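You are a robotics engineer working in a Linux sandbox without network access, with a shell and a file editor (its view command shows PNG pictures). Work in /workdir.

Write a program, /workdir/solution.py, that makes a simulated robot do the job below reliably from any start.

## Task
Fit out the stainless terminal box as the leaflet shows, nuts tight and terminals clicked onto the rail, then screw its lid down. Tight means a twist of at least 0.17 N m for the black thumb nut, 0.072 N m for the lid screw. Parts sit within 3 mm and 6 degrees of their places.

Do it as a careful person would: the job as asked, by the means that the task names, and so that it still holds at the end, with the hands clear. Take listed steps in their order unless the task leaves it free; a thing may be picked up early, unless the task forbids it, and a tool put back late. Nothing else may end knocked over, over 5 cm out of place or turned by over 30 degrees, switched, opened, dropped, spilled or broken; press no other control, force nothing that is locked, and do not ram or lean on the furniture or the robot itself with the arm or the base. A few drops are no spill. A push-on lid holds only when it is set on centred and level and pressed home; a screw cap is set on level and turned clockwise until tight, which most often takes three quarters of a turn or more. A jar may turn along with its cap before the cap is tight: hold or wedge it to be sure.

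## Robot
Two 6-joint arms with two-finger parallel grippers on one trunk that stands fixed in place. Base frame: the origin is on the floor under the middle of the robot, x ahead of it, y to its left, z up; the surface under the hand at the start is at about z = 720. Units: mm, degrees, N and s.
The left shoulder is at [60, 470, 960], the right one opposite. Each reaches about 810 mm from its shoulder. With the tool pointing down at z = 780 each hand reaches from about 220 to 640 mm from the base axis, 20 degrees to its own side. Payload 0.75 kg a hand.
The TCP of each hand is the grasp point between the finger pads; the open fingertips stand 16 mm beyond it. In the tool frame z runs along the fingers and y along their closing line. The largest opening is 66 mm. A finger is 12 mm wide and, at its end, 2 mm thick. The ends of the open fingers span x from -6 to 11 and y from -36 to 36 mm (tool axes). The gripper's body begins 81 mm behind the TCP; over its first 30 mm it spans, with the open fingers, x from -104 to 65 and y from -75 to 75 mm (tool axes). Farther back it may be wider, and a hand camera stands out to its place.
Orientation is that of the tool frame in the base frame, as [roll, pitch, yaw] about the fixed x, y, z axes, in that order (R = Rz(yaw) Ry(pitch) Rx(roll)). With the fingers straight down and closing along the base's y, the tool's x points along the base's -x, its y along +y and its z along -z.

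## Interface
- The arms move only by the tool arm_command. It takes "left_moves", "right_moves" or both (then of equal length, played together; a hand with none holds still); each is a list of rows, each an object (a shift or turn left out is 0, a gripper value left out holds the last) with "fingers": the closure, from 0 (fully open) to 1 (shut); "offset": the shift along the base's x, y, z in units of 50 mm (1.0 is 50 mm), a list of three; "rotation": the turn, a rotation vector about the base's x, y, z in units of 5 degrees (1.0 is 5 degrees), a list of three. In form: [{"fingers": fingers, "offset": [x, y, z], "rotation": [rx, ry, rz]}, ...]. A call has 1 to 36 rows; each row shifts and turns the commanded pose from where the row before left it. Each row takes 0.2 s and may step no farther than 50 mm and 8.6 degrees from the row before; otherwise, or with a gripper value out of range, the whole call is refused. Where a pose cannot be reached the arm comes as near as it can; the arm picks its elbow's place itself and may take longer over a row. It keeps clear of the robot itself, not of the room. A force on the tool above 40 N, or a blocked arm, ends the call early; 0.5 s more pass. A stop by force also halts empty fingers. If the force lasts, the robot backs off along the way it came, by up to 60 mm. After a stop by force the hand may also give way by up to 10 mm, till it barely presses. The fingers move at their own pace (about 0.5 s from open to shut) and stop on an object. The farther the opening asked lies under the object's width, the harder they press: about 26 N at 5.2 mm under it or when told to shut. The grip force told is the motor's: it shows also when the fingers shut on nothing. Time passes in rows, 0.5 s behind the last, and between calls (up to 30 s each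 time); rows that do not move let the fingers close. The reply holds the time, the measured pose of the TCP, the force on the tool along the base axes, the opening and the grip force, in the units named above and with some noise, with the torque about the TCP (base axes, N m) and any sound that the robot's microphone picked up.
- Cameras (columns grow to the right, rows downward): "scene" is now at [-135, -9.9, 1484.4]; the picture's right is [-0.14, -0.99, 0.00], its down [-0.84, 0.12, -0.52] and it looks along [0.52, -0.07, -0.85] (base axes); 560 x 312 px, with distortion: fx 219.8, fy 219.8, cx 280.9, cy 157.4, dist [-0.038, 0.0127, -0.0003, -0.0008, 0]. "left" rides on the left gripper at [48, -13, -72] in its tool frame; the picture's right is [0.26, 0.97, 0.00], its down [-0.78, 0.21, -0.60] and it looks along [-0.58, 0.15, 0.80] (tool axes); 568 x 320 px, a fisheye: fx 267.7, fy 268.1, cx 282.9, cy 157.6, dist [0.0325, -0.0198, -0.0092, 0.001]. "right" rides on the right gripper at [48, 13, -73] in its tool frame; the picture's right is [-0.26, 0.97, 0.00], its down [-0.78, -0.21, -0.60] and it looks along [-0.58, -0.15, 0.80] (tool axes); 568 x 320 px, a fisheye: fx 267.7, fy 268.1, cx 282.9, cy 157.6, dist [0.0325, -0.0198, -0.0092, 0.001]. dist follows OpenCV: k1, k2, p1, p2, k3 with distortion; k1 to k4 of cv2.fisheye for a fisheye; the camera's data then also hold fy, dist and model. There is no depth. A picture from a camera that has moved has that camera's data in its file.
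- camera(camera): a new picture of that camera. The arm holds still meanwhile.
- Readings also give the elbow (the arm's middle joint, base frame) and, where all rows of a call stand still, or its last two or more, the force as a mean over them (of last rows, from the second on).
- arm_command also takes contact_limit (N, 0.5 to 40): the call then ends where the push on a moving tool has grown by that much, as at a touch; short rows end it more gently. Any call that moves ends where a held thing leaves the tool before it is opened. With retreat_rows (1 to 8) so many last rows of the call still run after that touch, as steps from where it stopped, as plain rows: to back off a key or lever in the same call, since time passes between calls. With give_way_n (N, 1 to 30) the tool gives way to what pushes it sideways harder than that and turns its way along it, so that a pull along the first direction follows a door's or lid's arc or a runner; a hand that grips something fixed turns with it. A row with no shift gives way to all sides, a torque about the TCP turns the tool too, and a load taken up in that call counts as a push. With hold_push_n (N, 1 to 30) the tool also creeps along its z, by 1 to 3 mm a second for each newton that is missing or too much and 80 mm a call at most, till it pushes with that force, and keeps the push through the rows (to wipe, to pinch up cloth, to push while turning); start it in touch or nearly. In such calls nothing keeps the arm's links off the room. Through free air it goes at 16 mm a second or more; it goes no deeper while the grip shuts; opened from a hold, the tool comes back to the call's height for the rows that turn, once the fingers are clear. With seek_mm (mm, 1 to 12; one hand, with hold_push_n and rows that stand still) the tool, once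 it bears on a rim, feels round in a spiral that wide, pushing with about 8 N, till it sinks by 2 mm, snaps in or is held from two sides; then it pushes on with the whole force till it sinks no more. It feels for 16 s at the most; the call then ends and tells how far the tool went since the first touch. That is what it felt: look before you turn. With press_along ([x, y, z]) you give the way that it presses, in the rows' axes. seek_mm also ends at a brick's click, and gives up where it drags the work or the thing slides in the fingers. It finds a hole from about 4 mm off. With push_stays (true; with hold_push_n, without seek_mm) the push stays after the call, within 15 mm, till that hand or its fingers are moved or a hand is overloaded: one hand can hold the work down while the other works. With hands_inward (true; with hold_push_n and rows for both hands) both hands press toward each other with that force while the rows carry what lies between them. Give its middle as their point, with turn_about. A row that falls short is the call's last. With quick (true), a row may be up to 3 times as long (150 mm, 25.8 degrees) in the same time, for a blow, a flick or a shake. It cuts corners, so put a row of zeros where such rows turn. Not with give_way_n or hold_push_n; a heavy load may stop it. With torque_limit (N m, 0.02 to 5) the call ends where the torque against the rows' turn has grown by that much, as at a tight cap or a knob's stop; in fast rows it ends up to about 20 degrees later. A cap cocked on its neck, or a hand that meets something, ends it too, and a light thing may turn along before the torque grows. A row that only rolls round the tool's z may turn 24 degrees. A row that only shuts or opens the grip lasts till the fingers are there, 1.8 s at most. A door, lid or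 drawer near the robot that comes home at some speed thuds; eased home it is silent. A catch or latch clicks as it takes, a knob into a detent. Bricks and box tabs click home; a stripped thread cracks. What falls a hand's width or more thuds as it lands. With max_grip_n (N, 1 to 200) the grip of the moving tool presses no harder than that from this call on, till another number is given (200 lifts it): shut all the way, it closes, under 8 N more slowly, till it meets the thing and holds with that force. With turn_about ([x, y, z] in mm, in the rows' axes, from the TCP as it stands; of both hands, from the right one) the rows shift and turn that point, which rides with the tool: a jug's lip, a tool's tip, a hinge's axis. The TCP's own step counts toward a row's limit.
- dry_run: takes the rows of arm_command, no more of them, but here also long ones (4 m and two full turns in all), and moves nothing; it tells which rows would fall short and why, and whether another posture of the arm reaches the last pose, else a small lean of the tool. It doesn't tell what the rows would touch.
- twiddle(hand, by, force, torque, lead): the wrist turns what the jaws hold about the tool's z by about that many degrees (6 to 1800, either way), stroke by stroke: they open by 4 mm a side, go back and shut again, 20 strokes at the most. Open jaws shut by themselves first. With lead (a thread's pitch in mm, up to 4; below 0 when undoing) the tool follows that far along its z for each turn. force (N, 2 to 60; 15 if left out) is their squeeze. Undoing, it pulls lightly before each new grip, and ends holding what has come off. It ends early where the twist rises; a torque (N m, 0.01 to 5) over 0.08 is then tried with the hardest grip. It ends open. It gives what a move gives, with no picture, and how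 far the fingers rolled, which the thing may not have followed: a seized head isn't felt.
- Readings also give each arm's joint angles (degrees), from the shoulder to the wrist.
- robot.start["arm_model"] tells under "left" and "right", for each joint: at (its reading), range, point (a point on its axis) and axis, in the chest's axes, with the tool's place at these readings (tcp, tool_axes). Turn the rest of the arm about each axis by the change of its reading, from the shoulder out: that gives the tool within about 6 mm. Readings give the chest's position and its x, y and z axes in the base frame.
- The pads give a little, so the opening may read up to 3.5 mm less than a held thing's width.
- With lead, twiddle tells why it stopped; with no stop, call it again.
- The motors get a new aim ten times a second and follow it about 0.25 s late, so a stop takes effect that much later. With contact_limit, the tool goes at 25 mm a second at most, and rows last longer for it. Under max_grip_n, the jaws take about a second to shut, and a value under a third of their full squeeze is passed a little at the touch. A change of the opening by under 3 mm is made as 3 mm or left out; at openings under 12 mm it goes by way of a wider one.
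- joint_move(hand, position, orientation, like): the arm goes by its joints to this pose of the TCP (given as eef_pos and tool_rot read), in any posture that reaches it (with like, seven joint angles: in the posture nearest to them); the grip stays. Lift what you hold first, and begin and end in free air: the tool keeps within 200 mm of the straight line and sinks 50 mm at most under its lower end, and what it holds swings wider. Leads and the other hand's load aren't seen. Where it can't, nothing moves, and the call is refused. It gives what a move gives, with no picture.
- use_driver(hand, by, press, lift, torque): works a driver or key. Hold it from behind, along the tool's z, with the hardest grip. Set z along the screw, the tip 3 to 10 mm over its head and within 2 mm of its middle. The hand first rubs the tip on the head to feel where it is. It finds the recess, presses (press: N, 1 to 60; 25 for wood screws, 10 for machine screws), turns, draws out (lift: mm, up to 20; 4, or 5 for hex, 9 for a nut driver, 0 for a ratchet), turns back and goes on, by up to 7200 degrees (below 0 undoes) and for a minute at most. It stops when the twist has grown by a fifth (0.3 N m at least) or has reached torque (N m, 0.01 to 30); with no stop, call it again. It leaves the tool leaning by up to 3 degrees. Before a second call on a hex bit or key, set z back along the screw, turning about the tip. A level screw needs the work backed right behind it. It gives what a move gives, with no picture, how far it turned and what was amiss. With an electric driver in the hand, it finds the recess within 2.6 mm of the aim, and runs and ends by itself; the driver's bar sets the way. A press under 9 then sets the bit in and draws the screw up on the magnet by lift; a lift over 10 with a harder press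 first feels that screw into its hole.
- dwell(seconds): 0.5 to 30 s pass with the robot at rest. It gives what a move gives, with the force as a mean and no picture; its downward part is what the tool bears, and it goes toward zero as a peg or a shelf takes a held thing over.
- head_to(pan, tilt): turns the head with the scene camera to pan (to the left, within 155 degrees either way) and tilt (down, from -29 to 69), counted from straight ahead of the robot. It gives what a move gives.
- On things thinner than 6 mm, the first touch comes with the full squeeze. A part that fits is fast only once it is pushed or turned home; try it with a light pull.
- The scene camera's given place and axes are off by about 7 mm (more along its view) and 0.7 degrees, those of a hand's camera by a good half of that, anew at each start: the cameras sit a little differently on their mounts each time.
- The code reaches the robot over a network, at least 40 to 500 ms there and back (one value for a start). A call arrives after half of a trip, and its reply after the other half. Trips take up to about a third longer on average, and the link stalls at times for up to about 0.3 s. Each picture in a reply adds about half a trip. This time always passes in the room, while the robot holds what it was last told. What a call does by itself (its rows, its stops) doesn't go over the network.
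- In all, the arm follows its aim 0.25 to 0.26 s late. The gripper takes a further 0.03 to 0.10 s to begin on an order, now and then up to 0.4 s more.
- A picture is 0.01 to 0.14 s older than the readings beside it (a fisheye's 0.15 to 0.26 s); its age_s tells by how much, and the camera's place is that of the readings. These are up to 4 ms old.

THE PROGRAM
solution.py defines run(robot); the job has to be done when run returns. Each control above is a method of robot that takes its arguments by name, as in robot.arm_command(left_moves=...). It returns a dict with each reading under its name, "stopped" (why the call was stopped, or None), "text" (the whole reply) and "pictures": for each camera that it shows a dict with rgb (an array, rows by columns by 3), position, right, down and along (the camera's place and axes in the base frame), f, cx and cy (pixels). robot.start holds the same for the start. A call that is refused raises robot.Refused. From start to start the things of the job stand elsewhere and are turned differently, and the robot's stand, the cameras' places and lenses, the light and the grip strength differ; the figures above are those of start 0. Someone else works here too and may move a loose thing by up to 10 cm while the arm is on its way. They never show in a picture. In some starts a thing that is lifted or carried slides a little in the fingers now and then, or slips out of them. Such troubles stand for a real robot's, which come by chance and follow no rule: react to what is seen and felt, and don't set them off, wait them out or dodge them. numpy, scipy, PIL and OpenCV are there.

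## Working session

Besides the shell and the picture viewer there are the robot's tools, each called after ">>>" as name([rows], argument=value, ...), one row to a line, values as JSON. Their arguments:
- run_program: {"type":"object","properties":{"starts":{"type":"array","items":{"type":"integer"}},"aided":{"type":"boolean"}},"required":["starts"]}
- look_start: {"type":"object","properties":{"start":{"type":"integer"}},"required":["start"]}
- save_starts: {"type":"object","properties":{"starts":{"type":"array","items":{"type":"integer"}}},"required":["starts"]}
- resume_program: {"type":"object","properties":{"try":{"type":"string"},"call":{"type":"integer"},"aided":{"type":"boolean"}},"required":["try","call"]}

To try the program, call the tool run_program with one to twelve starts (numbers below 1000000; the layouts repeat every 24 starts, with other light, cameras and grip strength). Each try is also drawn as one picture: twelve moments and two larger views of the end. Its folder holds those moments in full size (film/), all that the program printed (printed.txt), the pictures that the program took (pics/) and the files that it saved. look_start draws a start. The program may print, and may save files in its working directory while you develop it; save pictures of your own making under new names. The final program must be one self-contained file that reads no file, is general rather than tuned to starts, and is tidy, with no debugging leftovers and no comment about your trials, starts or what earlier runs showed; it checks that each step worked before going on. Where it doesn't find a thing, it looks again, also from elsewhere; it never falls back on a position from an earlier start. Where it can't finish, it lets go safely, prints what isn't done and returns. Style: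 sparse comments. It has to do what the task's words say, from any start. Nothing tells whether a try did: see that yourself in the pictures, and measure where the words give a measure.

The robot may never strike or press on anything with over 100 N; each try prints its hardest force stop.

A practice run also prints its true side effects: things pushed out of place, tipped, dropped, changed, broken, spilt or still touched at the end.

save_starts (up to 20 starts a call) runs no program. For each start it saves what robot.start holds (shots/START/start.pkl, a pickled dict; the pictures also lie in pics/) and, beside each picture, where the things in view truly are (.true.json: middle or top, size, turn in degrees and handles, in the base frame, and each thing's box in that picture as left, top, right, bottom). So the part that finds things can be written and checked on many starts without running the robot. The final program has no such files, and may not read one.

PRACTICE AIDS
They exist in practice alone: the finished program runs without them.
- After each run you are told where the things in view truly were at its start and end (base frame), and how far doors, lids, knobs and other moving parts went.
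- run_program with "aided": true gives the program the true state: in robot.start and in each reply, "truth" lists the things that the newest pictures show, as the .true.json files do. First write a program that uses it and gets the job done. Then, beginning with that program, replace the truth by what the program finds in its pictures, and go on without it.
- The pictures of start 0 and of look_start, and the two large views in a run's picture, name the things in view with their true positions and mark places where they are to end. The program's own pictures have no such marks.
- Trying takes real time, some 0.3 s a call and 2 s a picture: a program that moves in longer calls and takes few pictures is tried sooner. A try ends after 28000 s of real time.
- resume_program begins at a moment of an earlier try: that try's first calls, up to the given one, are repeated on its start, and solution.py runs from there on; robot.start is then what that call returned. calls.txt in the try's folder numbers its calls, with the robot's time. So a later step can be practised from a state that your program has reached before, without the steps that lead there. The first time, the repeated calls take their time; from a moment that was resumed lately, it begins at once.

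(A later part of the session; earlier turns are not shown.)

View /workdir/v/a.png

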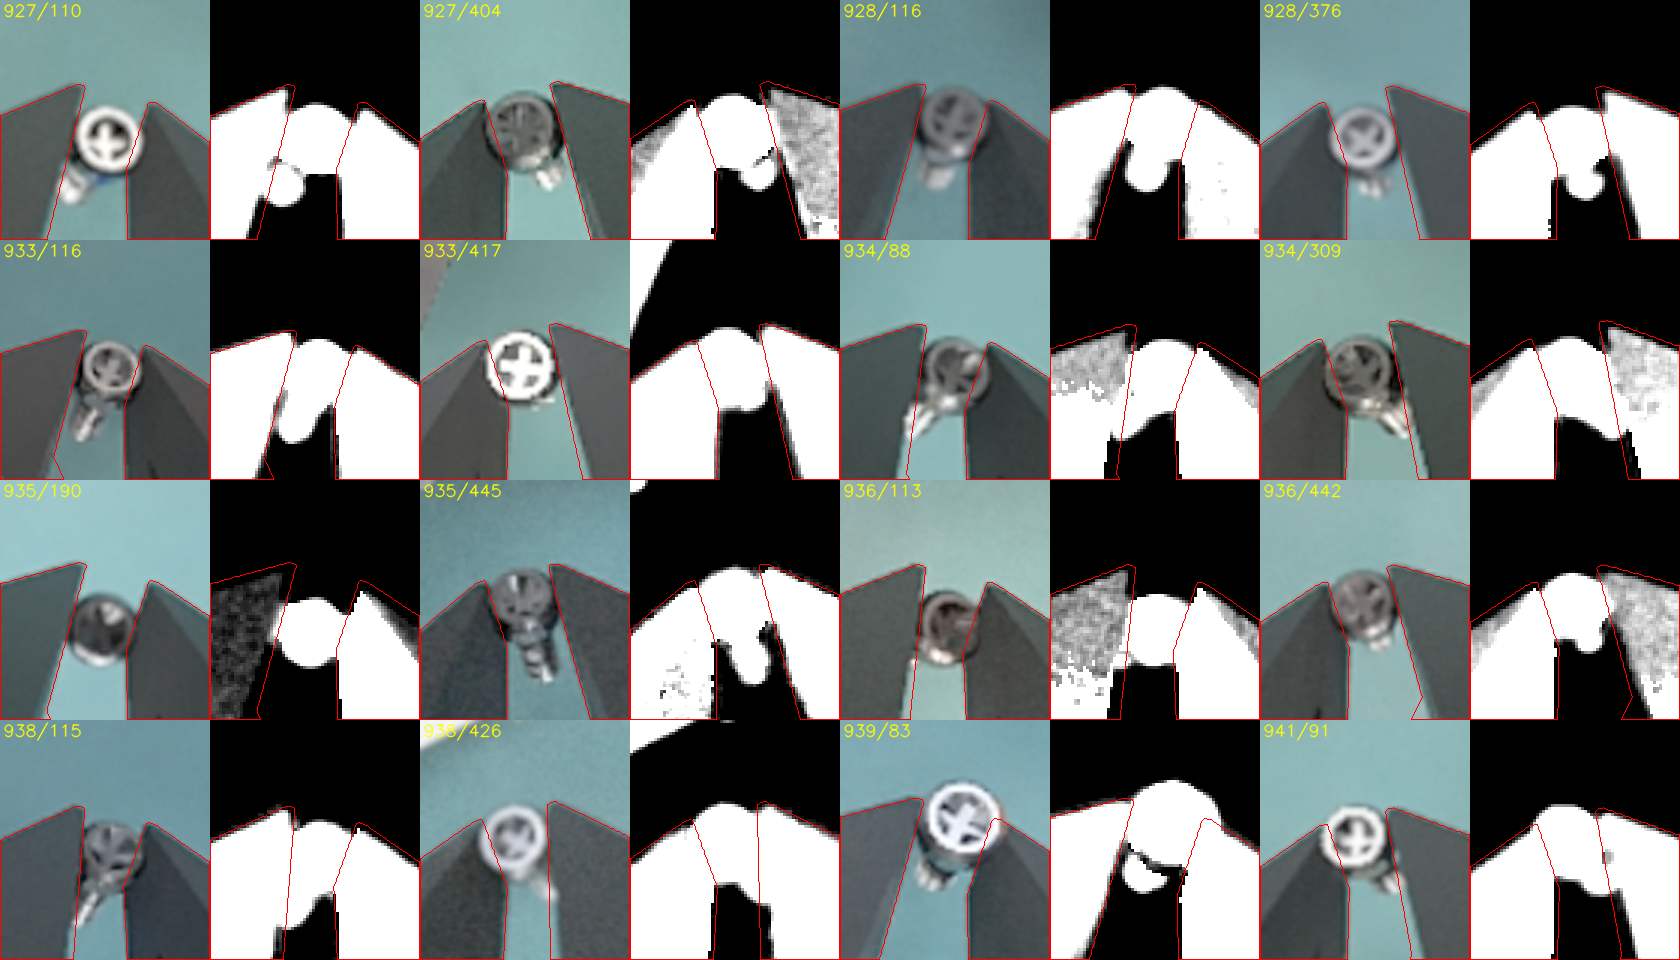

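```bash
cd /workdir && wc -l src/*.py && cat src/a_geom.py src/b_kin.py src/c_parts.py
```

```text
   184 src/a_geom.py
    71 src/b_kin.py
   140 src/c_parts.py
   123 src/d_belief.py
   233 src/e_arm.py
   324 src/f_see.py
   203 src/g_scene.py
   347 src/h_plan.py
   410 src/i_hand.py
   319 src/j_job.py
  2354 total
from copy import copy
from functools import cached_property, lru_cache, partial
from itertools import product

import cv2
import numpy as np
from scipy import ndimage
from scipy.spatial import ConvexHull
from scipy.spatial.transform import Rotation

TABLE = 720.0
EX, EY, EZ = np.eye(3)


# ---------------------------------------------------------------- poses

def unit(v):
    v = np.asarray(v, float)
    return v / np.maximum(np.linalg.norm(v, axis=-1, keepdims=True), 1e-12)


def turn(v):
    """Rotation matrix of a rotation vector in degrees."""
    return cv2.Rodrigues(np.radians(np.asarray(v, float)))[0]


def turn_of(R):
    return Rotation.from_matrix(R).as_rotvec(degrees=True)


def pose(p=(0, 0, 0), R=None):
    T = np.eye(4)
    T[:3, 3] = p
    if R is not None:
        T[:3, :3] = R
    return T


def shift(x=0.0, y=0.0, z=0.0):
    return pose((x, y, z))


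def spin(x=0.0, y=0.0, z=0.0):
    return pose(R=turn((x, y, z)))


def inv(T):
    return pose(-T[:3, :3].T @ T[:3, 3], T[:3, :3].T)


def apply(T, P):
    return np.asarray(P, float) @ T[:3, :3].T + T[:3, 3]


def nudge(T, d):
    """Shift by d[:3] and turn by d[3:] about the pose's own origin, in base axes."""
    return pose(T[:3, 3] + d[:3], turn(d[3:]) @ T[:3, :3])


def gap(A, B):
    """The nudge that takes B to A."""
    return np.r_[A[:3, 3] - B[:3, 3], turn_of(A[:3, :3] @ B[:3, :3].T)]


def heading(v):
    return np.degrees(np.arctan2(v[1], v[0]))


def wrap(a, period=360.0):
    return (a + period / 2) % period - period / 2


# ---------------------------------------------------------------- solids

class Solid:
    """A convex body with its sharp edges; round ones also know their axis."""

    def __init__(self, points, edges=()):
        self.points = np.asarray(points, float)
        self.edges = np.asarray(edges, int).reshape(-1, 2)
        self.barrel = None
        planes = ConvexHull(self.points).equations
        self.planes = planes[np.unique(planes.round(4) + 0.0, axis=0, return_index=True)[1]]


def arrange(points, axes):
    return np.asarray(points, float)[..., [axes.index(a) for a in "xyz"]]


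def prism(outline, lo, hi, axes="xyz"):
    n = len(outline)
    points = [(u, v, w) for w in (lo, hi) for u, v in outline]
    edges = [e for i in range(n) for e in ((i, (i + 1) % n), (n + i, n + (i + 1) % n), (i, n + i))]
    return Solid(arrange(points, axes), edges)


def block(x0, x1, y0, y1, z0, z1):
    return prism([(x0, y0), (x1, y0), (x1, y1), (x0, y1)], z0, z1)


def circle(u, v, r, n=16):
    a = (np.arange(n) + 0.5) * 2 * np.pi / n
    r = r * (1 + 3.3 / n ** 2)
    return np.c_[u + r * np.cos(a), v + r * np.sin(a)]


def cylinder(u, v, r, lo, hi, axes="xyz", n=16):
    s = prism(circle(u, v, r, n), lo, hi, axes)
    s.edges = s.edges[np.abs(s.edges[:, 0] - s.edges[:, 1]) != n]
    s.barrel = (arrange((u, v, lo), axes), arrange((u, v, hi), axes), r)
    return s


def decal(outline, w, axes="xyz"):
    return arrange([(u, v, w) for u, v in outline], axes)


def rect(u0, u1, v0, v1):
    return [(u0, v0), (u1, v0), (u1, v1), (u0, v1)]


class Model:
    """A rigid part: convex solids, flat marks on them, and points along all its edges."""

    def __init__(self, solids, marks=(), step=2.0):
        self.solids = solids
        self.planes = np.concatenate([s.planes for s in solids])
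        self.first = np.cumsum([0] + [len(s.planes) for s in solids[:-1]])
        self.corners = np.concatenate([s.points for s in solids])
        self.middle = (self.corners.min(0) + self.corners.max(0)) / 2
        self.radius = np.linalg.norm(self.corners - self.middle, axis=1).max()
        lines = [(s.points[a], s.points[b], True) for s in solids for a, b in s.edges]
        lines += [(p[i - 1], p[i], False) for p in marks for i in range(len(p))]
        ends = np.array([l[:2] for l in lines]).reshape(-1, 2, 3)
        count = np.maximum(1, np.linalg.norm(ends[:, 1] - ends[:, 0], axis=1) // step).astype(int)
        line = np.repeat(np.arange(len(lines)), count)
        frac = np.concatenate([(np.arange(c) + 0.5) / c for c in count] + [[]])
        along = ends[line, 1] - ends[line, 0]
        P, T = ends[line, 0] + along * frac[:, None], unit(along)
        keep = ~np.array([l[2] for l in lines], bool)[line] | self.creased(P, T)
        self.P, self.T = P[keep], T[keep]

    def depth(self, P):
        """Signed distance to the surface, negative inside (a lower bound outside)."""
        d = P @ self.planes[:, :3].T + self.planes[:, 3]
        return np.maximum.reduceat(d, self.first, axis=1).min(1)

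    def creased(self, P, T):
        u = unit(np.cross(T, (0.31, 0.57, 0.76)))
        v = np.cross(T, u)
        inside = sum((self.depth(P + 0.05 * (np.cos(a) * u + np.sin(a) * v)) < 0).astype(int)
                     for a in np.arange(24) * np.pi / 12)
        return (inside != 12) & (inside != 24)

    def entry(self, eye, rays):
        """How far along each ray the part begins (inf: missed)."""
        out = np.full(len(rays), np.inf)
        to = self.middle - eye
        near = np.linalg.norm(np.cross(unit(rays), to), axis=1) < self.radius
        if near.any():
            slope = rays[near] @ self.planes[:, :3].T
            slope[np.abs(slope) < 1e-9] = 1e-9
            t = -(self.planes[:, :3] @ eye + self.planes[:, 3]) / slope
            t_in = np.maximum.reduceat(np.where(slope < 0, t, 0), self.first, axis=1)
            t_out = np.minimum.reduceat(np.where(slope > 0, t, np.inf), self.first, axis=1)
            out[near] = np.where(t_in < t_out - 1e-4, t_in, np.inf).min(1)
        return out

    def limbs(self, eye):
        """Points on the outlines of the round solids, as seen from eye."""
        P, T = [np.zeros((0, 3))], [np.zeros((0, 3))]
        for s in self.solids:
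            if s.barrel:
                a, b, r = s.barrel
                axis = unit(b - a)
                e = eye - a - axis * ((eye - a) @ axis)
                c = r / max(np.linalg.norm(e), 1e-6)
                if c < 0.5:
                    n = int(min(12, max(1, np.linalg.norm(b - a) // 1.5)))
                    for side in (-1, 1):
                        out = c * unit(e) + side * np.sqrt(1 - c * c) * np.cross(axis, unit(e))
                        P.append(a + r * out + np.outer((np.arange(n) + 0.5) / n, b - a))
                        T.append(np.tile(axis, (n, 1)))
        return np.concatenate(P), np.concatenate(T)


# ---------------------------------------------------------------- arm kinematics, in the shoulder's frame

UPPER_ARM, FOREARM, HAND = np.array([59.55, 0.0, 300.0]), 300.0, 199.8
CRANK = np.degrees(np.arctan2(UPPER_ARM[0], UPPER_ARM[2]))
JOINT_AXES = (2, 1, 1, 2, 1, 2)
JOINT_LOW = np.array([-110, -60, CRANK + 14, -125, 16, -166])
JOINT_HIGH = np.array([110, 69, 150, 125, 119, 166])


def rotations(axis, degrees):
    a = np.radians(degrees)
    R = np.zeros(np.shape(a) + (3, 3))
    i, j = (axis + 1) % 3, (axis + 2) % 3
    R[..., axis, axis] = 1
    R[..., i, i] = R[..., j, j] = np.cos(a)
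    R[..., j, i] = np.sin(a)
    R[..., i, j] = -R[..., j, i]
    return R


def chain(q):
    """Tool pose, joint axes and points on them, for any stack of joint angles."""
    R, p = np.eye(3), np.zeros(q.shape[:-1] + (3,))
    axes, points = [], []
    for j, link in enumerate((0 * EZ, UPPER_ARM, FOREARM * EZ, 0 * EZ, 0 * EZ, HAND * EZ)):
        R = R @ rotations(JOINT_AXES[j], q[..., j])
        axes.append(R[..., JOINT_AXES[j]])
        points.append(p)
        p = p + R @ link
    T = np.zeros(q.shape[:-1] + (4, 4))
    T[..., :3, :3], T[..., :3, 3], T[..., 3, 3] = R, p, 1
    return T, np.stack(axes, -2), np.stack(points, -2)


def forward(q):
    return chain(q)[0]


def backward(T):
    """Joint angles, elbow up, for any stack of tool poses; the elbow's is nan out of reach."""
    R = T[..., :3, :3]
    w = T[..., :3, 3] - HAND * R[..., 2]
    r, a = np.hypot(w[..., 0], w[..., 1]), np.linalg.norm(UPPER_ARM)
    c = (r ** 2 + w[..., 2] ** 2 - a ** 2 - FOREARM ** 2) / (2 * a * FOREARM)
    bend = np.arccos(np.clip(c, -1, 1))
    waist = np.degrees(np.arctan2(w[..., 1], w[..., 0]))
    shoulder = np.degrees(np.arctan2(r, w[..., 2]) - np.arctan2(FOREARM * np.sin(bend), a + FOREARM * np.cos(bend))) - CRANK
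    elbow = np.degrees(bend) + CRANK
    M = np.swapaxes(rotations(2, waist) @ rotations(1, shoulder + elbow), -1, -2) @ R
    wrist = np.degrees([np.arctan2(M[..., 1, 2], M[..., 0, 2]), np.arccos(np.clip(M[..., 2, 2], -1, 1)),
                        np.arctan2(M[..., 2, 1], -M[..., 2, 0])])
    return np.stack([waist, shoulder, np.where(c <= 1, elbow, np.nan), *wrist], -1)


def joint_jacobian(q):
    """Nudge of the tool per degree of each joint."""
    T, axes, points = chain(q)
    return np.r_[np.radians(np.cross(axes, T[:3, 3] - points)).T, axes.T]


def within_range(q, slack=0.0):
    return ((q > JOINT_LOW - slack) & (q < JOINT_HIGH + slack)).all(-1)


def refine(q, T, sigma):
    """Rounded joint readings made finer by a reading of the tool's pose."""
    w = 1 / np.repeat(sigma, 3)
    A = np.r_[joint_jacobian(q) * w[:, None], np.eye(6) / 0.04]
    return q + np.linalg.lstsq(A, np.r_[gap(T, forward(q)) * w, np.zeros(6)], rcond=None)[0]


# ---------------------------------------------------------------- the parts, each in its own frame

SIGNS = (-1, 1)
HALF_TURN = [np.eye(4), spin(z=180)]
ANY_TURN = [spin(z=a) for a in range(0, 360, 15)]


class Grasp:
    """A tool pose in a part's frame; a final one will do for fitting, a skew one is approached in another pose."""

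    def __init__(self, tool, width, cost, final, approach=None, opening=None):
        self.tool, self.width, self.cost, self.final = tool, width, cost, final
        self.square, self.approach = approach is None, tool if approach is None else approach
        self.opening = opening or min(65, width + 11)


def grip(point, axis, width, cost=0.0, depths=(0,), final=True, leans=range(0, 360, 10), aside=0.0):
    """Grasps that shut along one axis of a part, the tips at or past a point, with any lean about that axis."""
    y = np.asarray(axis, float)
    z = -EZ if abs(y[2]) < 0.5 else -EX
    return [Grasp(pose(point + along * d, np.c_[np.cross(side * y, along), side * y, along]) @ inv(pose(TIP + aside * EX)),
                  width, cost + 0.25 * (max(depths) - d), final)
            for along in (turn(y * lean) @ z for lean in leans) for side in SIGNS for d in depths]


def low_grip(x, y, floor, width, cost=0.0):
    """Grasps from above, across y, whose lower corner comes down to a level at (x, y)."""
    grasps = grip((x, y, 0), EY, width, cost, leans=range(-55, 60, 5))
    for g in grasps:
        slope = g.tool[2, 0]
        g.tool[:] = g.tool @ shift(x=np.sign(slope) * np.interp(abs(slope), (0.2, 0.5, 0.7), (0, 3.8, 5.5)))
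        g.tool[2, 3] += floor + 5 * abs(slope) - apply(g.tool, TIP)[2]
    return grasps


class Kind:
    def __init__(self, name, model, rests=((0, 0, 0),), twins=HALF_TURN[:1], grips=(), mass=0.01, spot=None, margin=0, clarity=1.0):
        self.name, self.model, self.twins, self.mass = name, model, twins, mass
        self.spot, self.margin, self.clarity = spot, margin, clarity
        self.rests = [self.resting(turn(r)) for r in rests]
        self.grasps = sum(grips, [])

    def resting(self, R):
        middle = R @ self.model.middle
        return pose((-middle[0], -middle[1], -(self.model.corners @ R[2]).min()), R)

    def nearest_rest(self, T):
        """The pose into which the part settles on the table from about T."""
        up = max(((rest @ twin)[2, :3] for rest in self.rests for twin in self.twins), key=lambda u: u @ T[2, :3])
        tilt = np.cross(T[:3, :3] @ up, EZ)
        R = turn(unit(tilt) * np.degrees(np.arccos(min(1, up @ T[2, :3])))) @ T[:3, :3]
        return shift(*apply(T, self.model.middle)[:2], TABLE) @ self.resting(R)


TIP = np.array([3.85, 0.0, 15.3])
BENCH = (-520, 600, -265, 290)
STUDS = [(-78, 0), (78, 0)]
LID_HOLES = [(-108, 63), (108, -63), (108, 63), (-108, -63)]
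NOTCHES = (-45, 45)
BOX_TOP, POST_TOP, STUD_TOP, NOTCH_FLOOR = 73.5, 9.0, 30.0, 39.4
PLATE_TOP, RAIL_FLOOR, RAIL_TOP, LID_SEAT, LID_THICKNESS = 12.0, 13.5, 27.0, 66.0, 10.5
ROW = ["green", "grey", "grey", "grey", "blue", "blue", "red", "green", "white"]
ROW_PITCH = 13.0


def box_model():
    solids = [block(-120, 120, -75, 75, 0, 2), block(-120, 120, 73.5, 75, 0, BOX_TOP),
              block(-120, 120, -75, -73.5, 0, NOTCH_FLOOR), block(-30, 30, -75, -73.5, NOTCH_FLOOR, BOX_TOP)]
    for a in SIGNS:
        solids += [block(a * 120, a * 118.5, -75, 75, 0, BOX_TOP), block(a * 60, a * 120, -75, -73.5, NOTCH_FLOOR, BOX_TOP),
                   cylinder(a * 78, 0, 3, POST_TOP, STUD_TOP, n=8), cylinder(a * 78, 0, 4.8, 2, POST_TOP, n=8)]
        for b in SIGNS:
            solids += [block(a * 99.3, a * 116.7, b * 54.3, b * 71.7, 60, BOX_TOP),
                       block(a * 121, a * 132.5, b * 45.4, b * 87.5, 0, 13.2), block(a * 90.4, a * 121, b * 76, b * 87.5, 0, 13.2)]
    return Model(solids, [decal(circle(x, y, 2.5, 12), BOX_TOP) for x, y in LID_HOLES], 3)


def rail_model():
    solids = [block(-92, 92, -11.6, 11.6, 0, 1.5), block(-62, -59, -17.2, 17.2, 15, 34)]
    for a in SIGNS:
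        solids += [block(-92, 92, a * 11.6, a * 13.1, 0, 13.5), block(-92, 92, a * 11.6, a * 17.5, 13.5, 15)]
    return Model(solids, [decal(circle(x, y, 3.5), 1.5) for x, y in STUDS], 3)


def leaflet_model():
    up, back = np.array([0.53, 0.848]), np.array([2.0, 0.0])
    cuts = np.linspace(0, 297, 9)
    return Model([prism([a * up, b * up, b * up + back, a * up + back], -210, 210, "xzy") for a, b in zip(cuts, cuts[1:])], step=12)


TRUNK = Model([block(-60, 182, -600, 600, 785, 835)] + [cylinder(60, 470 * a, 95, 835, 1000) for a in SIGNS], step=200)
BOX = Kind("box", box_model())
LEAFLET = Kind("leaflet", leaflet_model(), margin=10)
STRIP = Kind("screw strip", Model([block(-72, 72, -12, 12, 0, 12.5), Solid(block(-92, 92, -11, 11, 0, 7).points)], step=4))
STAND = Kind("driver stand", Model([block(-16, 16, -16, 16, 6, 78), block(-25, 25, -17, 17, 0, 6), Solid(cylinder(0, 0, 5, 78, 108, n=8).points),
                                    Solid(cylinder(0, 0, 17, 108, 228, n=8).points)], step=4), margin=5)
PLATE = Kind(
    "mounting plate",
    Model([block(-94, 94, -50, 50, 0, 3), block(-35, 35, 33.7, 45.9, 3, 20)],
          [decal(circle(x, y, 3.5), 3) for x, y in STUDS] + [decal(rect(-58.8, 58.8, -40, -28), 3)], 3),
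    grips=[grip((x, 39.8, 9), EY, 12, abs(x) / 10, leans=range(-45, 50, 5)) for x in (-20, 0, 20)],
    mass=0.15, spot=((0, -34, 3), 0), clarity=0.85)
RAIL = Kind(
    "rail", rail_model(),
    grips=[grip((x, 0, 8), EY, 35, abs(x) / 10, leans=range(-50, 55, 5)) for x in (-20, 0, 20)]
    + [grip((-60.5, 0, 18), EX, 3, 4, final=False, leans=range(-50, 55, 5))],
    mass=0.06, spot=((-60.5, 0, 29), 2), clarity=0.85)
LID = Kind(
    "lid",
    Model([block(-124, 124, -79, 79, 0, 10.5), block(-23, 23, -7.5, 7.5, 16, 35.6)],
          [decal(circle(x, y, 2.7), 10.5) for x, y in LID_HOLES] + [decal(rect(a * 35, a * 95.5, -52.2, 52.2), 10.5) for a in SIGNS], 4),
    twins=HALF_TURN, mass=0.3, clarity=0.85,
    grips=[grip((0, 0, 21), EY, 15, leans=range(-50, 55, 5)), grip((0, 0, 22), EX, 46, 1, leans=range(-50, 55, 5))])
TERMINAL = Kind(
    "terminal",
    Model([prism([(-24, 5), (24, 5), (24, 25), (16, 33), (-16, 33), (-24, 25)], -6, 6, "yzx")]
          + [block(-6, 6, a * 24, a * 18.1, 0, 5) for a in SIGNS], step=1.5),
    rests=[(0, 90, 0), (0, 0, 0), (0, 180, 0), (90, 0, 0)], twins=HALF_TURN,
    grips=[grip((0, 0, 14), EY, 48, depths=(0, 2.5)),
           grip((0, 0, 19), EZ, 28, 1, (2.5,), False), grip((0, 0, 19), EX, 12, 1, (3,), False, range(0, 360, 30))])
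NUT = Kind(
    "thumb nut", Model([cylinder(0, 0, 12, 16, 28, n=24), cylinder(0, 0, 7, 0, 16)], [decal(circle(0, 0, 3.2), 28)], 1.5),
    rests=[(0, 0, 0), (0, 90, 0), (0, 180, 0)], twins=ANY_TURN,
    grips=[grip((0, 0, 22), EY, 24, depths=(3,))])
ENTRY = Kind(
    "cable entry",
    Model([block(-19, 19, -9, 0, 0, 23.6), block(-14.5, 14.5, 0, 4, 0, 33.6), block(-19, 19, 4, 13, 0, 33.6),
           cylinder(0, 12, 8, -14, -9, "xzy", n=12)], step=1.5),
    rests=[(0, 0, 0), (-90, 0, 0), (0, 90, 0), (0, 180, 0)],
    grips=[grip((0, -0.5, 14), EY, 27, depths=(2,)),
           grip((0, 6, 16), EX, 38, 1, (2,), False)])
SCREW = Kind(
    "lid screw", Model([cylinder(0, 0, 4, 0, 4, n=12), cylinder(0, 0, 2, -17.5, 0, n=8)], step=1),
    rests=[(0, 83.5, 0)], twins=ANY_TURN, mass=0.002, clarity=0.7,
    grips=[grip((0, 0, 2), EY, 8, depths=(d,), leans=range(0, 360, 5), aside=a) for a, d in ((-2.4, 2.8), (0, 3.3), (2.4, 2.8))])
SWEEPING = TERMINAL.grasps + grip((0, 14, 19), EZ, 28, 0, (2,), False) + grip((0, 17, 15), EX, 12, 0, (2,), False)
NUT_TURNING = low_grip(0, 0, 22, 24) + low_grip(3, 0, 24, 24, 2) + low_grip(-3, 0, 24, 24, 2)
SCREW_TURNING = low_grip(0, 0, 0.8, 8)
```

```bash
cd /workdir && cat src/d_belief.py src/e_arm.py
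```

```text
# ---------------------------------------------------------------- where things are, and how surely

def lever(r):
    """Carries a nudge over to a point that lies r farther on the same body."""
    A = np.eye(6)
    A[:3, 3:] = np.radians(np.cross(np.eye(3), r)).T
    return A


def both(R):
    return np.kron(np.eye(2), R)


def spread(*sigma):
    """Covariance of a nudge from (shift, turn) or from all six deviations."""
    return np.diag(np.repeat(sigma, 6 // len(sigma)).astype(float) ** 2)


class Belief:
    """A Kalman filter over the errors of all frames: arms, cameras and parts."""

    def __init__(self):
        self.P, self.frames = np.zeros((0, 0)), []

    def add(self, frame):
        self.frames.append(frame)
        self.P = np.pad(self.P, (0, 6))
        return slice(len(self.P) - 6, len(self.P))

    def save(self):
        return self.P.copy(), [dict(vars(f)) for f in self.frames]

    def restore(self, saved):
        self.P = saved[0].copy()
        for frame, values in zip(self.frames, saved[1]):
            vars(frame).update(values)

    def observe(self, H, information, z):
        PH = self.P @ H.T
        gain = PH @ np.linalg.solve(np.eye(6) + information @ H @ PH, information)
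        self.P -= gain @ PH.T
        self.P = (self.P + self.P.T) / 2
        step = gain @ z
        for frame in self.frames:
            frame.correct(step[frame.slot])


class Frame:
    """A pose in its parent's frame; its error is a nudge in the parent's axes."""

    def __init__(self, belief, parent=None, local=np.eye(4), doubt=spread(0, 0)):
        self.belief, self.slot = belief, belief.add(self)
        self.reset(parent, local, doubt)

    def reset(self, parent, local, doubt):
        self.parent, self.local = parent, local
        P = self.belief.P
        P[self.slot] = P[:, self.slot] = 0
        P[self.slot, self.slot] = doubt

    def loosen(self, doubt):
        self.belief.P[self.slot, self.slot] += doubt

    def correct(self, step):
        self.local = nudge(self.local, step)

    def freedom(self):
        return np.eye(6)

    def pose(self):
        return self.local if self.parent is None else self.parent.pose() @ self.local

    def jacobian(self):
        if self.parent is None:
            return np.zeros((6, len(self.belief.P)))
        T = self.parent.pose()
        J = lever(T[:3, :3] @ self.local[:3, 3]) @ self.parent.jacobian()
        J[:, self.slot] += both(T[:3, :3]) @ self.freedom()
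        return J

    def against(self, other):
        """Jacobian of this frame's nudge relative to another frame, in base axes."""
        return self.jacobian() - lever(self.pose()[:3, 3] - other.pose()[:3, 3]) @ other.jacobian()

    def within(self, other):
        return inv(other.pose()) @ self.pose()

    def attach(self, parent, doubt):
        A = both(parent.pose()[:3, :3]).T @ self.against(parent)
        P = self.belief.P
        rows = A @ P
        self.parent, self.local = parent, self.within(parent)
        P[self.slot], P[:, self.slot] = rows, rows.T
        P[self.slot, self.slot] = rows @ A.T + doubt

    def pin(self, local, *sigma):
        """Takes in that the frame has this local pose, so exactly along each axis."""
        H = np.zeros((6, len(self.belief.P)))
        H[:, self.slot] = np.eye(6)
        self.belief.observe(H, np.linalg.inv(spread(*sigma)), gap(local, self.local))


class Thing(Frame):
    """A part; it has no parent while its place is unknown."""

    def __init__(self, belief, kind, colour):
        super().__init__(belief)
        self.kind, self.model, self.colour = kind, kind.model, colour
        self.fitted, self.handled, self.turned, self.failures = False, False, 0.0, 0
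        self.shades, self.votes, self.last_seen = [], 0.0, None

    def __str__(self):
        return f"{self.colour} terminal" if self.kind is TERMINAL else self.kind.name

    def middle(self):
        return apply(self.pose(), self.model.middle)

    def forget(self):
        self.last_seen = self.middle()
        self.reset(None, np.eye(4), spread(0, 0))
        self.fitted, self.votes, self.turned = False, 0.0, 0.0


# ---------------------------------------------------------------- one arm

class Trouble(Exception):
    """A step did not go as it should."""


def finger_solids():
    tip = [(-1.2, 0, 15.3), (8.9, 0, 15.3), (8.9, 1, 15.3), (-1.2, 1, 15.3)]
    waist = [(-17.2, 4.3, -30), (17.7, 4.3, -30), (17.7, 22, -30), (-12, 22, -30)]
    root = [(-24.5, 7, -55), (-22, 30, -56), (21, 8, -75), (23, 29, -78), (-22, 9.5, -76), (-22, 30, -76)]
    knuckle = [(17.5 + 9 * np.cos(a), y, -48.7 + 9 * np.sin(a)) for a in np.radians([-60, -20, 20, 60, 100]) for y in (4.5, 30)]
    flank = 0.45 * np.array(tip[2]) + 0.55 * np.array(waist[2])
    return [(np.array(tip + waist + [flank]), [(0, 1), (0, 4), (2, 8)]), (np.array(waist + root + knuckle), [])]


@lru_cache(maxsize=8)
def finger_model(width):
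    return Model([Solid((P + (0, width / 2, 0)) * (1, side, 1), edges) for P, edges in finger_solids() for side in SIGNS], step=1)


def camera_pose(picture):
    u, _, v = np.linalg.svd(np.c_[picture["right"], picture["down"], picture["along"]])
    return pose(picture["position"], u @ v)


class Joints(Frame):
    """The chain of joints; its errors are the offsets of their readings."""

    def __init__(self, belief, base):
        super().__init__(belief, base, doubt=spread(1.5, 0.6, 0.6, 3, 2.5, 3))
        self.q, self.offset = np.zeros(6), np.zeros(6)

    def set(self, q):
        self.q, self.local = q, forward(q + self.offset)

    def correct(self, step):
        self.offset = self.offset + step
        self.set(self.q)

    def freedom(self):
        return joint_jacobian(self.q + self.offset)


class Arm:
    """Drives soft joints with friction: a joint stays put until its aim has left a band round it."""

    SAG = np.array([0, 0.135, 0.14, 0.7, 0.42, 0])
    BAND = np.array([0.2, 0.65, 0.42, 0.15, 0.14, 0.3])
    STIFFNESS = np.array([1.3, 3.6, 3.8, 1.0, 1.75, 0.45])
    JITTER = np.array([0.08, 0.2, 0.3, 0.12, 0.12, 0.2])
    SLACK = spread(0.3, 0.07)

    def __init__(self, robot, belief, world, side):
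        self.robot, self.side = robot, side
        start, left = robot.start, side == "left"
        model = start["arm_model"][side]
        chest = np.array(start["chest position"])
        self.shoulder = chest + model["point"][1]
        self.signs = np.array([-1, 1, 1, -1, 1, -1]) if left else np.ones(6)
        self.home = np.array([35 if left else -35, -25, 105, 0, 85, 0.0])
        picture = start["pictures"][side]
        self.nominal_mount = inv(pose(chest + model["tcp"], np.transpose(model["tool_axes"]))) @ camera_pose(picture)
        self.base = Frame(belief, world, pose(self.shoulder), spread(2.5, 0.35))
        self.joints = Joints(belief, self.base)
        self.tool = Frame(belief, self.joints, doubt=self.SLACK)
        self.camera = Frame(belief, self.tool, self.nominal_mount, spread(2.7, 0.45))
        self.held, self.grasp, self.load, self.holding_width, self.sightings = None, None, 0.0, 0.0, 0
        self.lag = np.c_[np.zeros(6), self.BAND]
        self.lag_doubt = np.array([np.diag([0.15, 0.3 * b]) ** 2 for b in self.BAND])
        self.read(start)
        self.aim = self.q + self.sag(self.q)
        self.opening, self.anchored, self.sounds = 66.0, False, ""

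    @property
    def q(self):
        return self.joints.q

    def pose(self):
        return self.tool.pose()

    def poses(self, q):
        return self.base.pose() @ forward(q + self.joints.offset) @ self.tool.local

    def solve(self, T):
        return backward(inv(self.base.pose()) @ T @ inv(self.tool.local)) - self.joints.offset

    def read(self, reply):
        side = self.side
        R = Rotation.from_euler("xyz", reply[side + "_tool_rot"], degrees=True).as_matrix()
        q = np.delete(reply[side + "_joint angles"], 2) * self.signs
        self.moved(refine(q, pose(reply[side + "_eef_pos"] - self.shoulder, R), (0.04, 0.03)))
        self.reply, self.width = reply, reply[side + "_gripper_width"]

    def moved(self, q):
        """The part of the tool's error that no offset explains changes with the posture."""
        keep = np.exp(-np.abs(q - self.q).max() / 40)
        P, slot = self.tool.belief.P, self.tool.slot
        P[slot] *= keep
        P[:, slot] *= keep
        self.tool.loosen((1 - keep ** 2) * self.SLACK)
        self.tool.local = nudge(np.eye(4), keep * gap(self.tool.local, np.eye(4)))
        self.joints.set(q)

    def picture(self):
        picture = self.robot.camera(camera=self.side)["pictures"][self.side]
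        self.moved(refine(self.q, shift(*-self.shoulder) @ camera_pose(picture) @ inv(self.nominal_mount), (0.04, 0.01)))
        return picture

    def torques(self, q, force, point):
        """Joint torques (N m) with which the tool puts out a force at a point of its own frame."""
        T, axes, points = chain(q)
        return np.cross(axes, apply(T, point) - points) @ force / 1000

    def sag(self, q):
        T, axes, points = chain(q)
        masses = [(1, 0.8, 0.3 * points[1] + 0.7 * points[2]), (2, 0.74, 0.45 * points[2] + 0.55 * points[3]),
                  (4, 0.3, apply(T, (0, 0, -150))), (5, 0.6, apply(T, (-24, 0, -100)))]
        weight = sum(m * np.cross(axes, c - points)[:, 2] * (np.arange(6) <= j) for j, m, c in masses) * 9.81e-3
        return self.SAG * weight + self.lag[:, 0] + self.torques(q, 9.81 * self.load * EZ, TIP) / self.STIFFNESS

    def rows(self, aims, openings):
        rows, last = [], self.aim
        for aim, opening in zip(aims, openings):
            for n in range(1, 60):
                T = forward(np.linspace(last, aim, n + 1))
                steps = np.array([gap(b, a) for a, b in zip(T, T[1:])])
                if (np.linalg.norm(steps.reshape(-1, 2, 3), axis=2) < (49, 8.4)).all():
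                    break
            fingers = float(np.clip(1 - opening / 66, 0, 1))
            rows += [{"offset": (d[:3] / 50).tolist(), "rotation": (d[3:] / 5).tolist(), "fingers": fingers} for d in steps]
            last = aim
        return rows

    def send(self, aims, openings, **options):
        aims = np.array(aims)
        if not np.isfinite(aims).all():
            raise Trouble("a pose is out of reach")
        aims[:, 2] = np.maximum(aims[:, 2], CRANK + 6)
        rows, self.opening = self.rows(aims, openings), openings[-1]
        for i in range(0, len(rows), 36):
            reply = self.robot.arm_command(**{self.side + "_moves": rows[i:i + 36]}, **options)
            self.read(reply)
            self.sounds += " ".join(line for line in reply["text"].lower().splitlines() if "heard" in line)
            if reply["stopped"] or "now the measured one" in reply["text"]:
                self.aim, self.anchored = self.q, False
                raise Trouble(reply["stopped"] or "the arm fell short")
        self.aim = aims[-1]

    def follow(self, path, rest=0, push=None, learn=False, jaws=None, **options):
        """Leads the joints along a path, putting out a push; jaws = (n, opening) works the fingers after n postures."""
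        start = at = self.q
        aims, way = [self.aim], np.zeros(6)
        for q, force in zip(path, np.broadcast_to(0 if push is None else push, (len(path), 3))):
            way = np.sign(q - at) * ((np.abs(q - at) > 0.06) | (way * (q - at) > 0))
            at = np.where(way, q, at)
            extra = self.torques(at, force, TIP) / self.STIFFNESS
            aims.append(at + self.sag(at) + extra + np.where(way, way, np.clip(extra / self.BAND, -1, 1)) * self.lag[:, 1])
        n, opening = jaws or (0, self.opening)
        aims = aims[1:n + 1] + aims[n if jaws else 1:] + aims[-1:] * rest
        self.send(aims, [self.opening] * n + [opening] * (len(aims) - n), **options)
        self.lag_doubt[:, 0, 0] += min(0.14, 0.015 + 0.003 * np.abs(self.q - start).max()) ** 2
        if learn:
            self.learn(way * (way * (self.q - start) > 0.04), way)

    def learn(self, went, way):
        """Sag and friction of each joint, from how far it came to rest behind its aim in free air."""
        behind = self.aim - self.q - self.sag(self.q)
        for j in range(6):
            h = np.array([1.0, way[j] or np.sign(behind[j])])
            miss = behind[j] - h[1] * self.lag[j, 1]
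            if went[j] or miss * h[1] > 0:
                P = self.lag_doubt[j]
                gain = P @ h / (h @ P @ h + self.JITTER[j] ** 2)
                self.lag[j] += gain * np.clip(miss, -0.8, 0.8)
                self.lag_doubt[j] = P - np.outer(gain, h @ P) + np.diag([0, 0.01 ** 2])
        self.lag[:, 1] = np.clip(self.lag[:, 1], 0.5 * self.BAND, 1.7 * self.BAND)

    def anchor(self):
        """In free air, makes the robot's commanded pose the one that is reckoned with here."""
        aim = self.q + self.sag(self.q)
        T = forward(aim)
        try:
            self.read(self.robot.joint_move(hand=self.side, position=(T[:3, 3] + self.shoulder).tolist(), like=list(self.reply[self.side + "_joint angles"]),
                                            orientation=Rotation.from_matrix(T[:3, :3]).as_euler("xyz", degrees=True).tolist()))
        except self.robot.Refused:
            return
        self.aim, self.anchored = aim, True

    def straight(self, T, step=14.0):
        """Joint path along a straight line, eased at both ends."""
        here = self.pose()
        d = gap(T, here)
        n = int(max(np.linalg.norm(d[:3]) / step, np.linalg.norm(d[3:]) / 6)) + 1
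        n += n > 1
        return self.solve(np.array([nudge(here, d * f) for f in (1 - np.cos(np.arange(1, n + 1) * np.pi / n)) / 2]))

    def line(self, T, step=14.0, **options):
        self.follow(self.straight(T, step), **options)

    def miss(self, T, point, tolerance):
        return gap(T @ pose(point), self.pose() @ pose(point)) / tolerance

    def toward(self, T, point, tolerance):
        """A posture at about T that leaves the coarser joints alone where it can."""
        miss, choices = self.miss(T, point, tolerance), []
        J = lever(self.pose()[:3, :3] @ point) @ both(self.base.pose()[:3, :3]) @ self.joints.freedom() / tolerance[:, None]
        for free in ([3, 4, 5], [0, 3, 4, 5], [1, 3, 4, 5], [0, 1, 3, 4, 5], [0, 2, 3, 4, 5], list(range(6))):
            A, step = J[:, free], np.zeros(6)
            step[free] = np.linalg.solve(A.T @ A + 0.05 * np.eye(len(free)), A.T @ miss)
            choices.append((np.sum((miss - J @ step) ** 2) + np.sum((0.6 * A * self.JITTER[free]) ** 2), step))
        return self.q + min(choices, key=lambda c: c[0])[1]

    def settle(self, T, across=0.8, height=1.5, angle=1.5, point=TIP, tries=4, learn=True, push=None):
        """Corrects the pose by the readings, and tells whether it is within the tolerances."""
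        tolerance = np.array([across, across, height, *np.broadcast_to(angle, 3)])
        urge = np.zeros(6)
        for _ in range(tries):
            if np.abs(self.miss(T, point, tolerance)).max() < 1:
                return True
            start = self.q
            step = self.toward(T, point, tolerance) - start
            urge *= urge * step > 0
            self.follow([start + step + urge], learn=learn, push=push)
            urge += 0.35 * self.BAND * np.sign(step) * (np.abs(step) > 0.06) * ((self.q - start) * step < 0.4 * step ** 2)
        return np.abs(self.miss(T, point, tolerance)).max() < 1

    def jaws(self, opening, **options):
        self.send([self.aim], [opening], **options)

    def snapped(self):
        return "snap" in self.sounds or "click" in self.sounds
```

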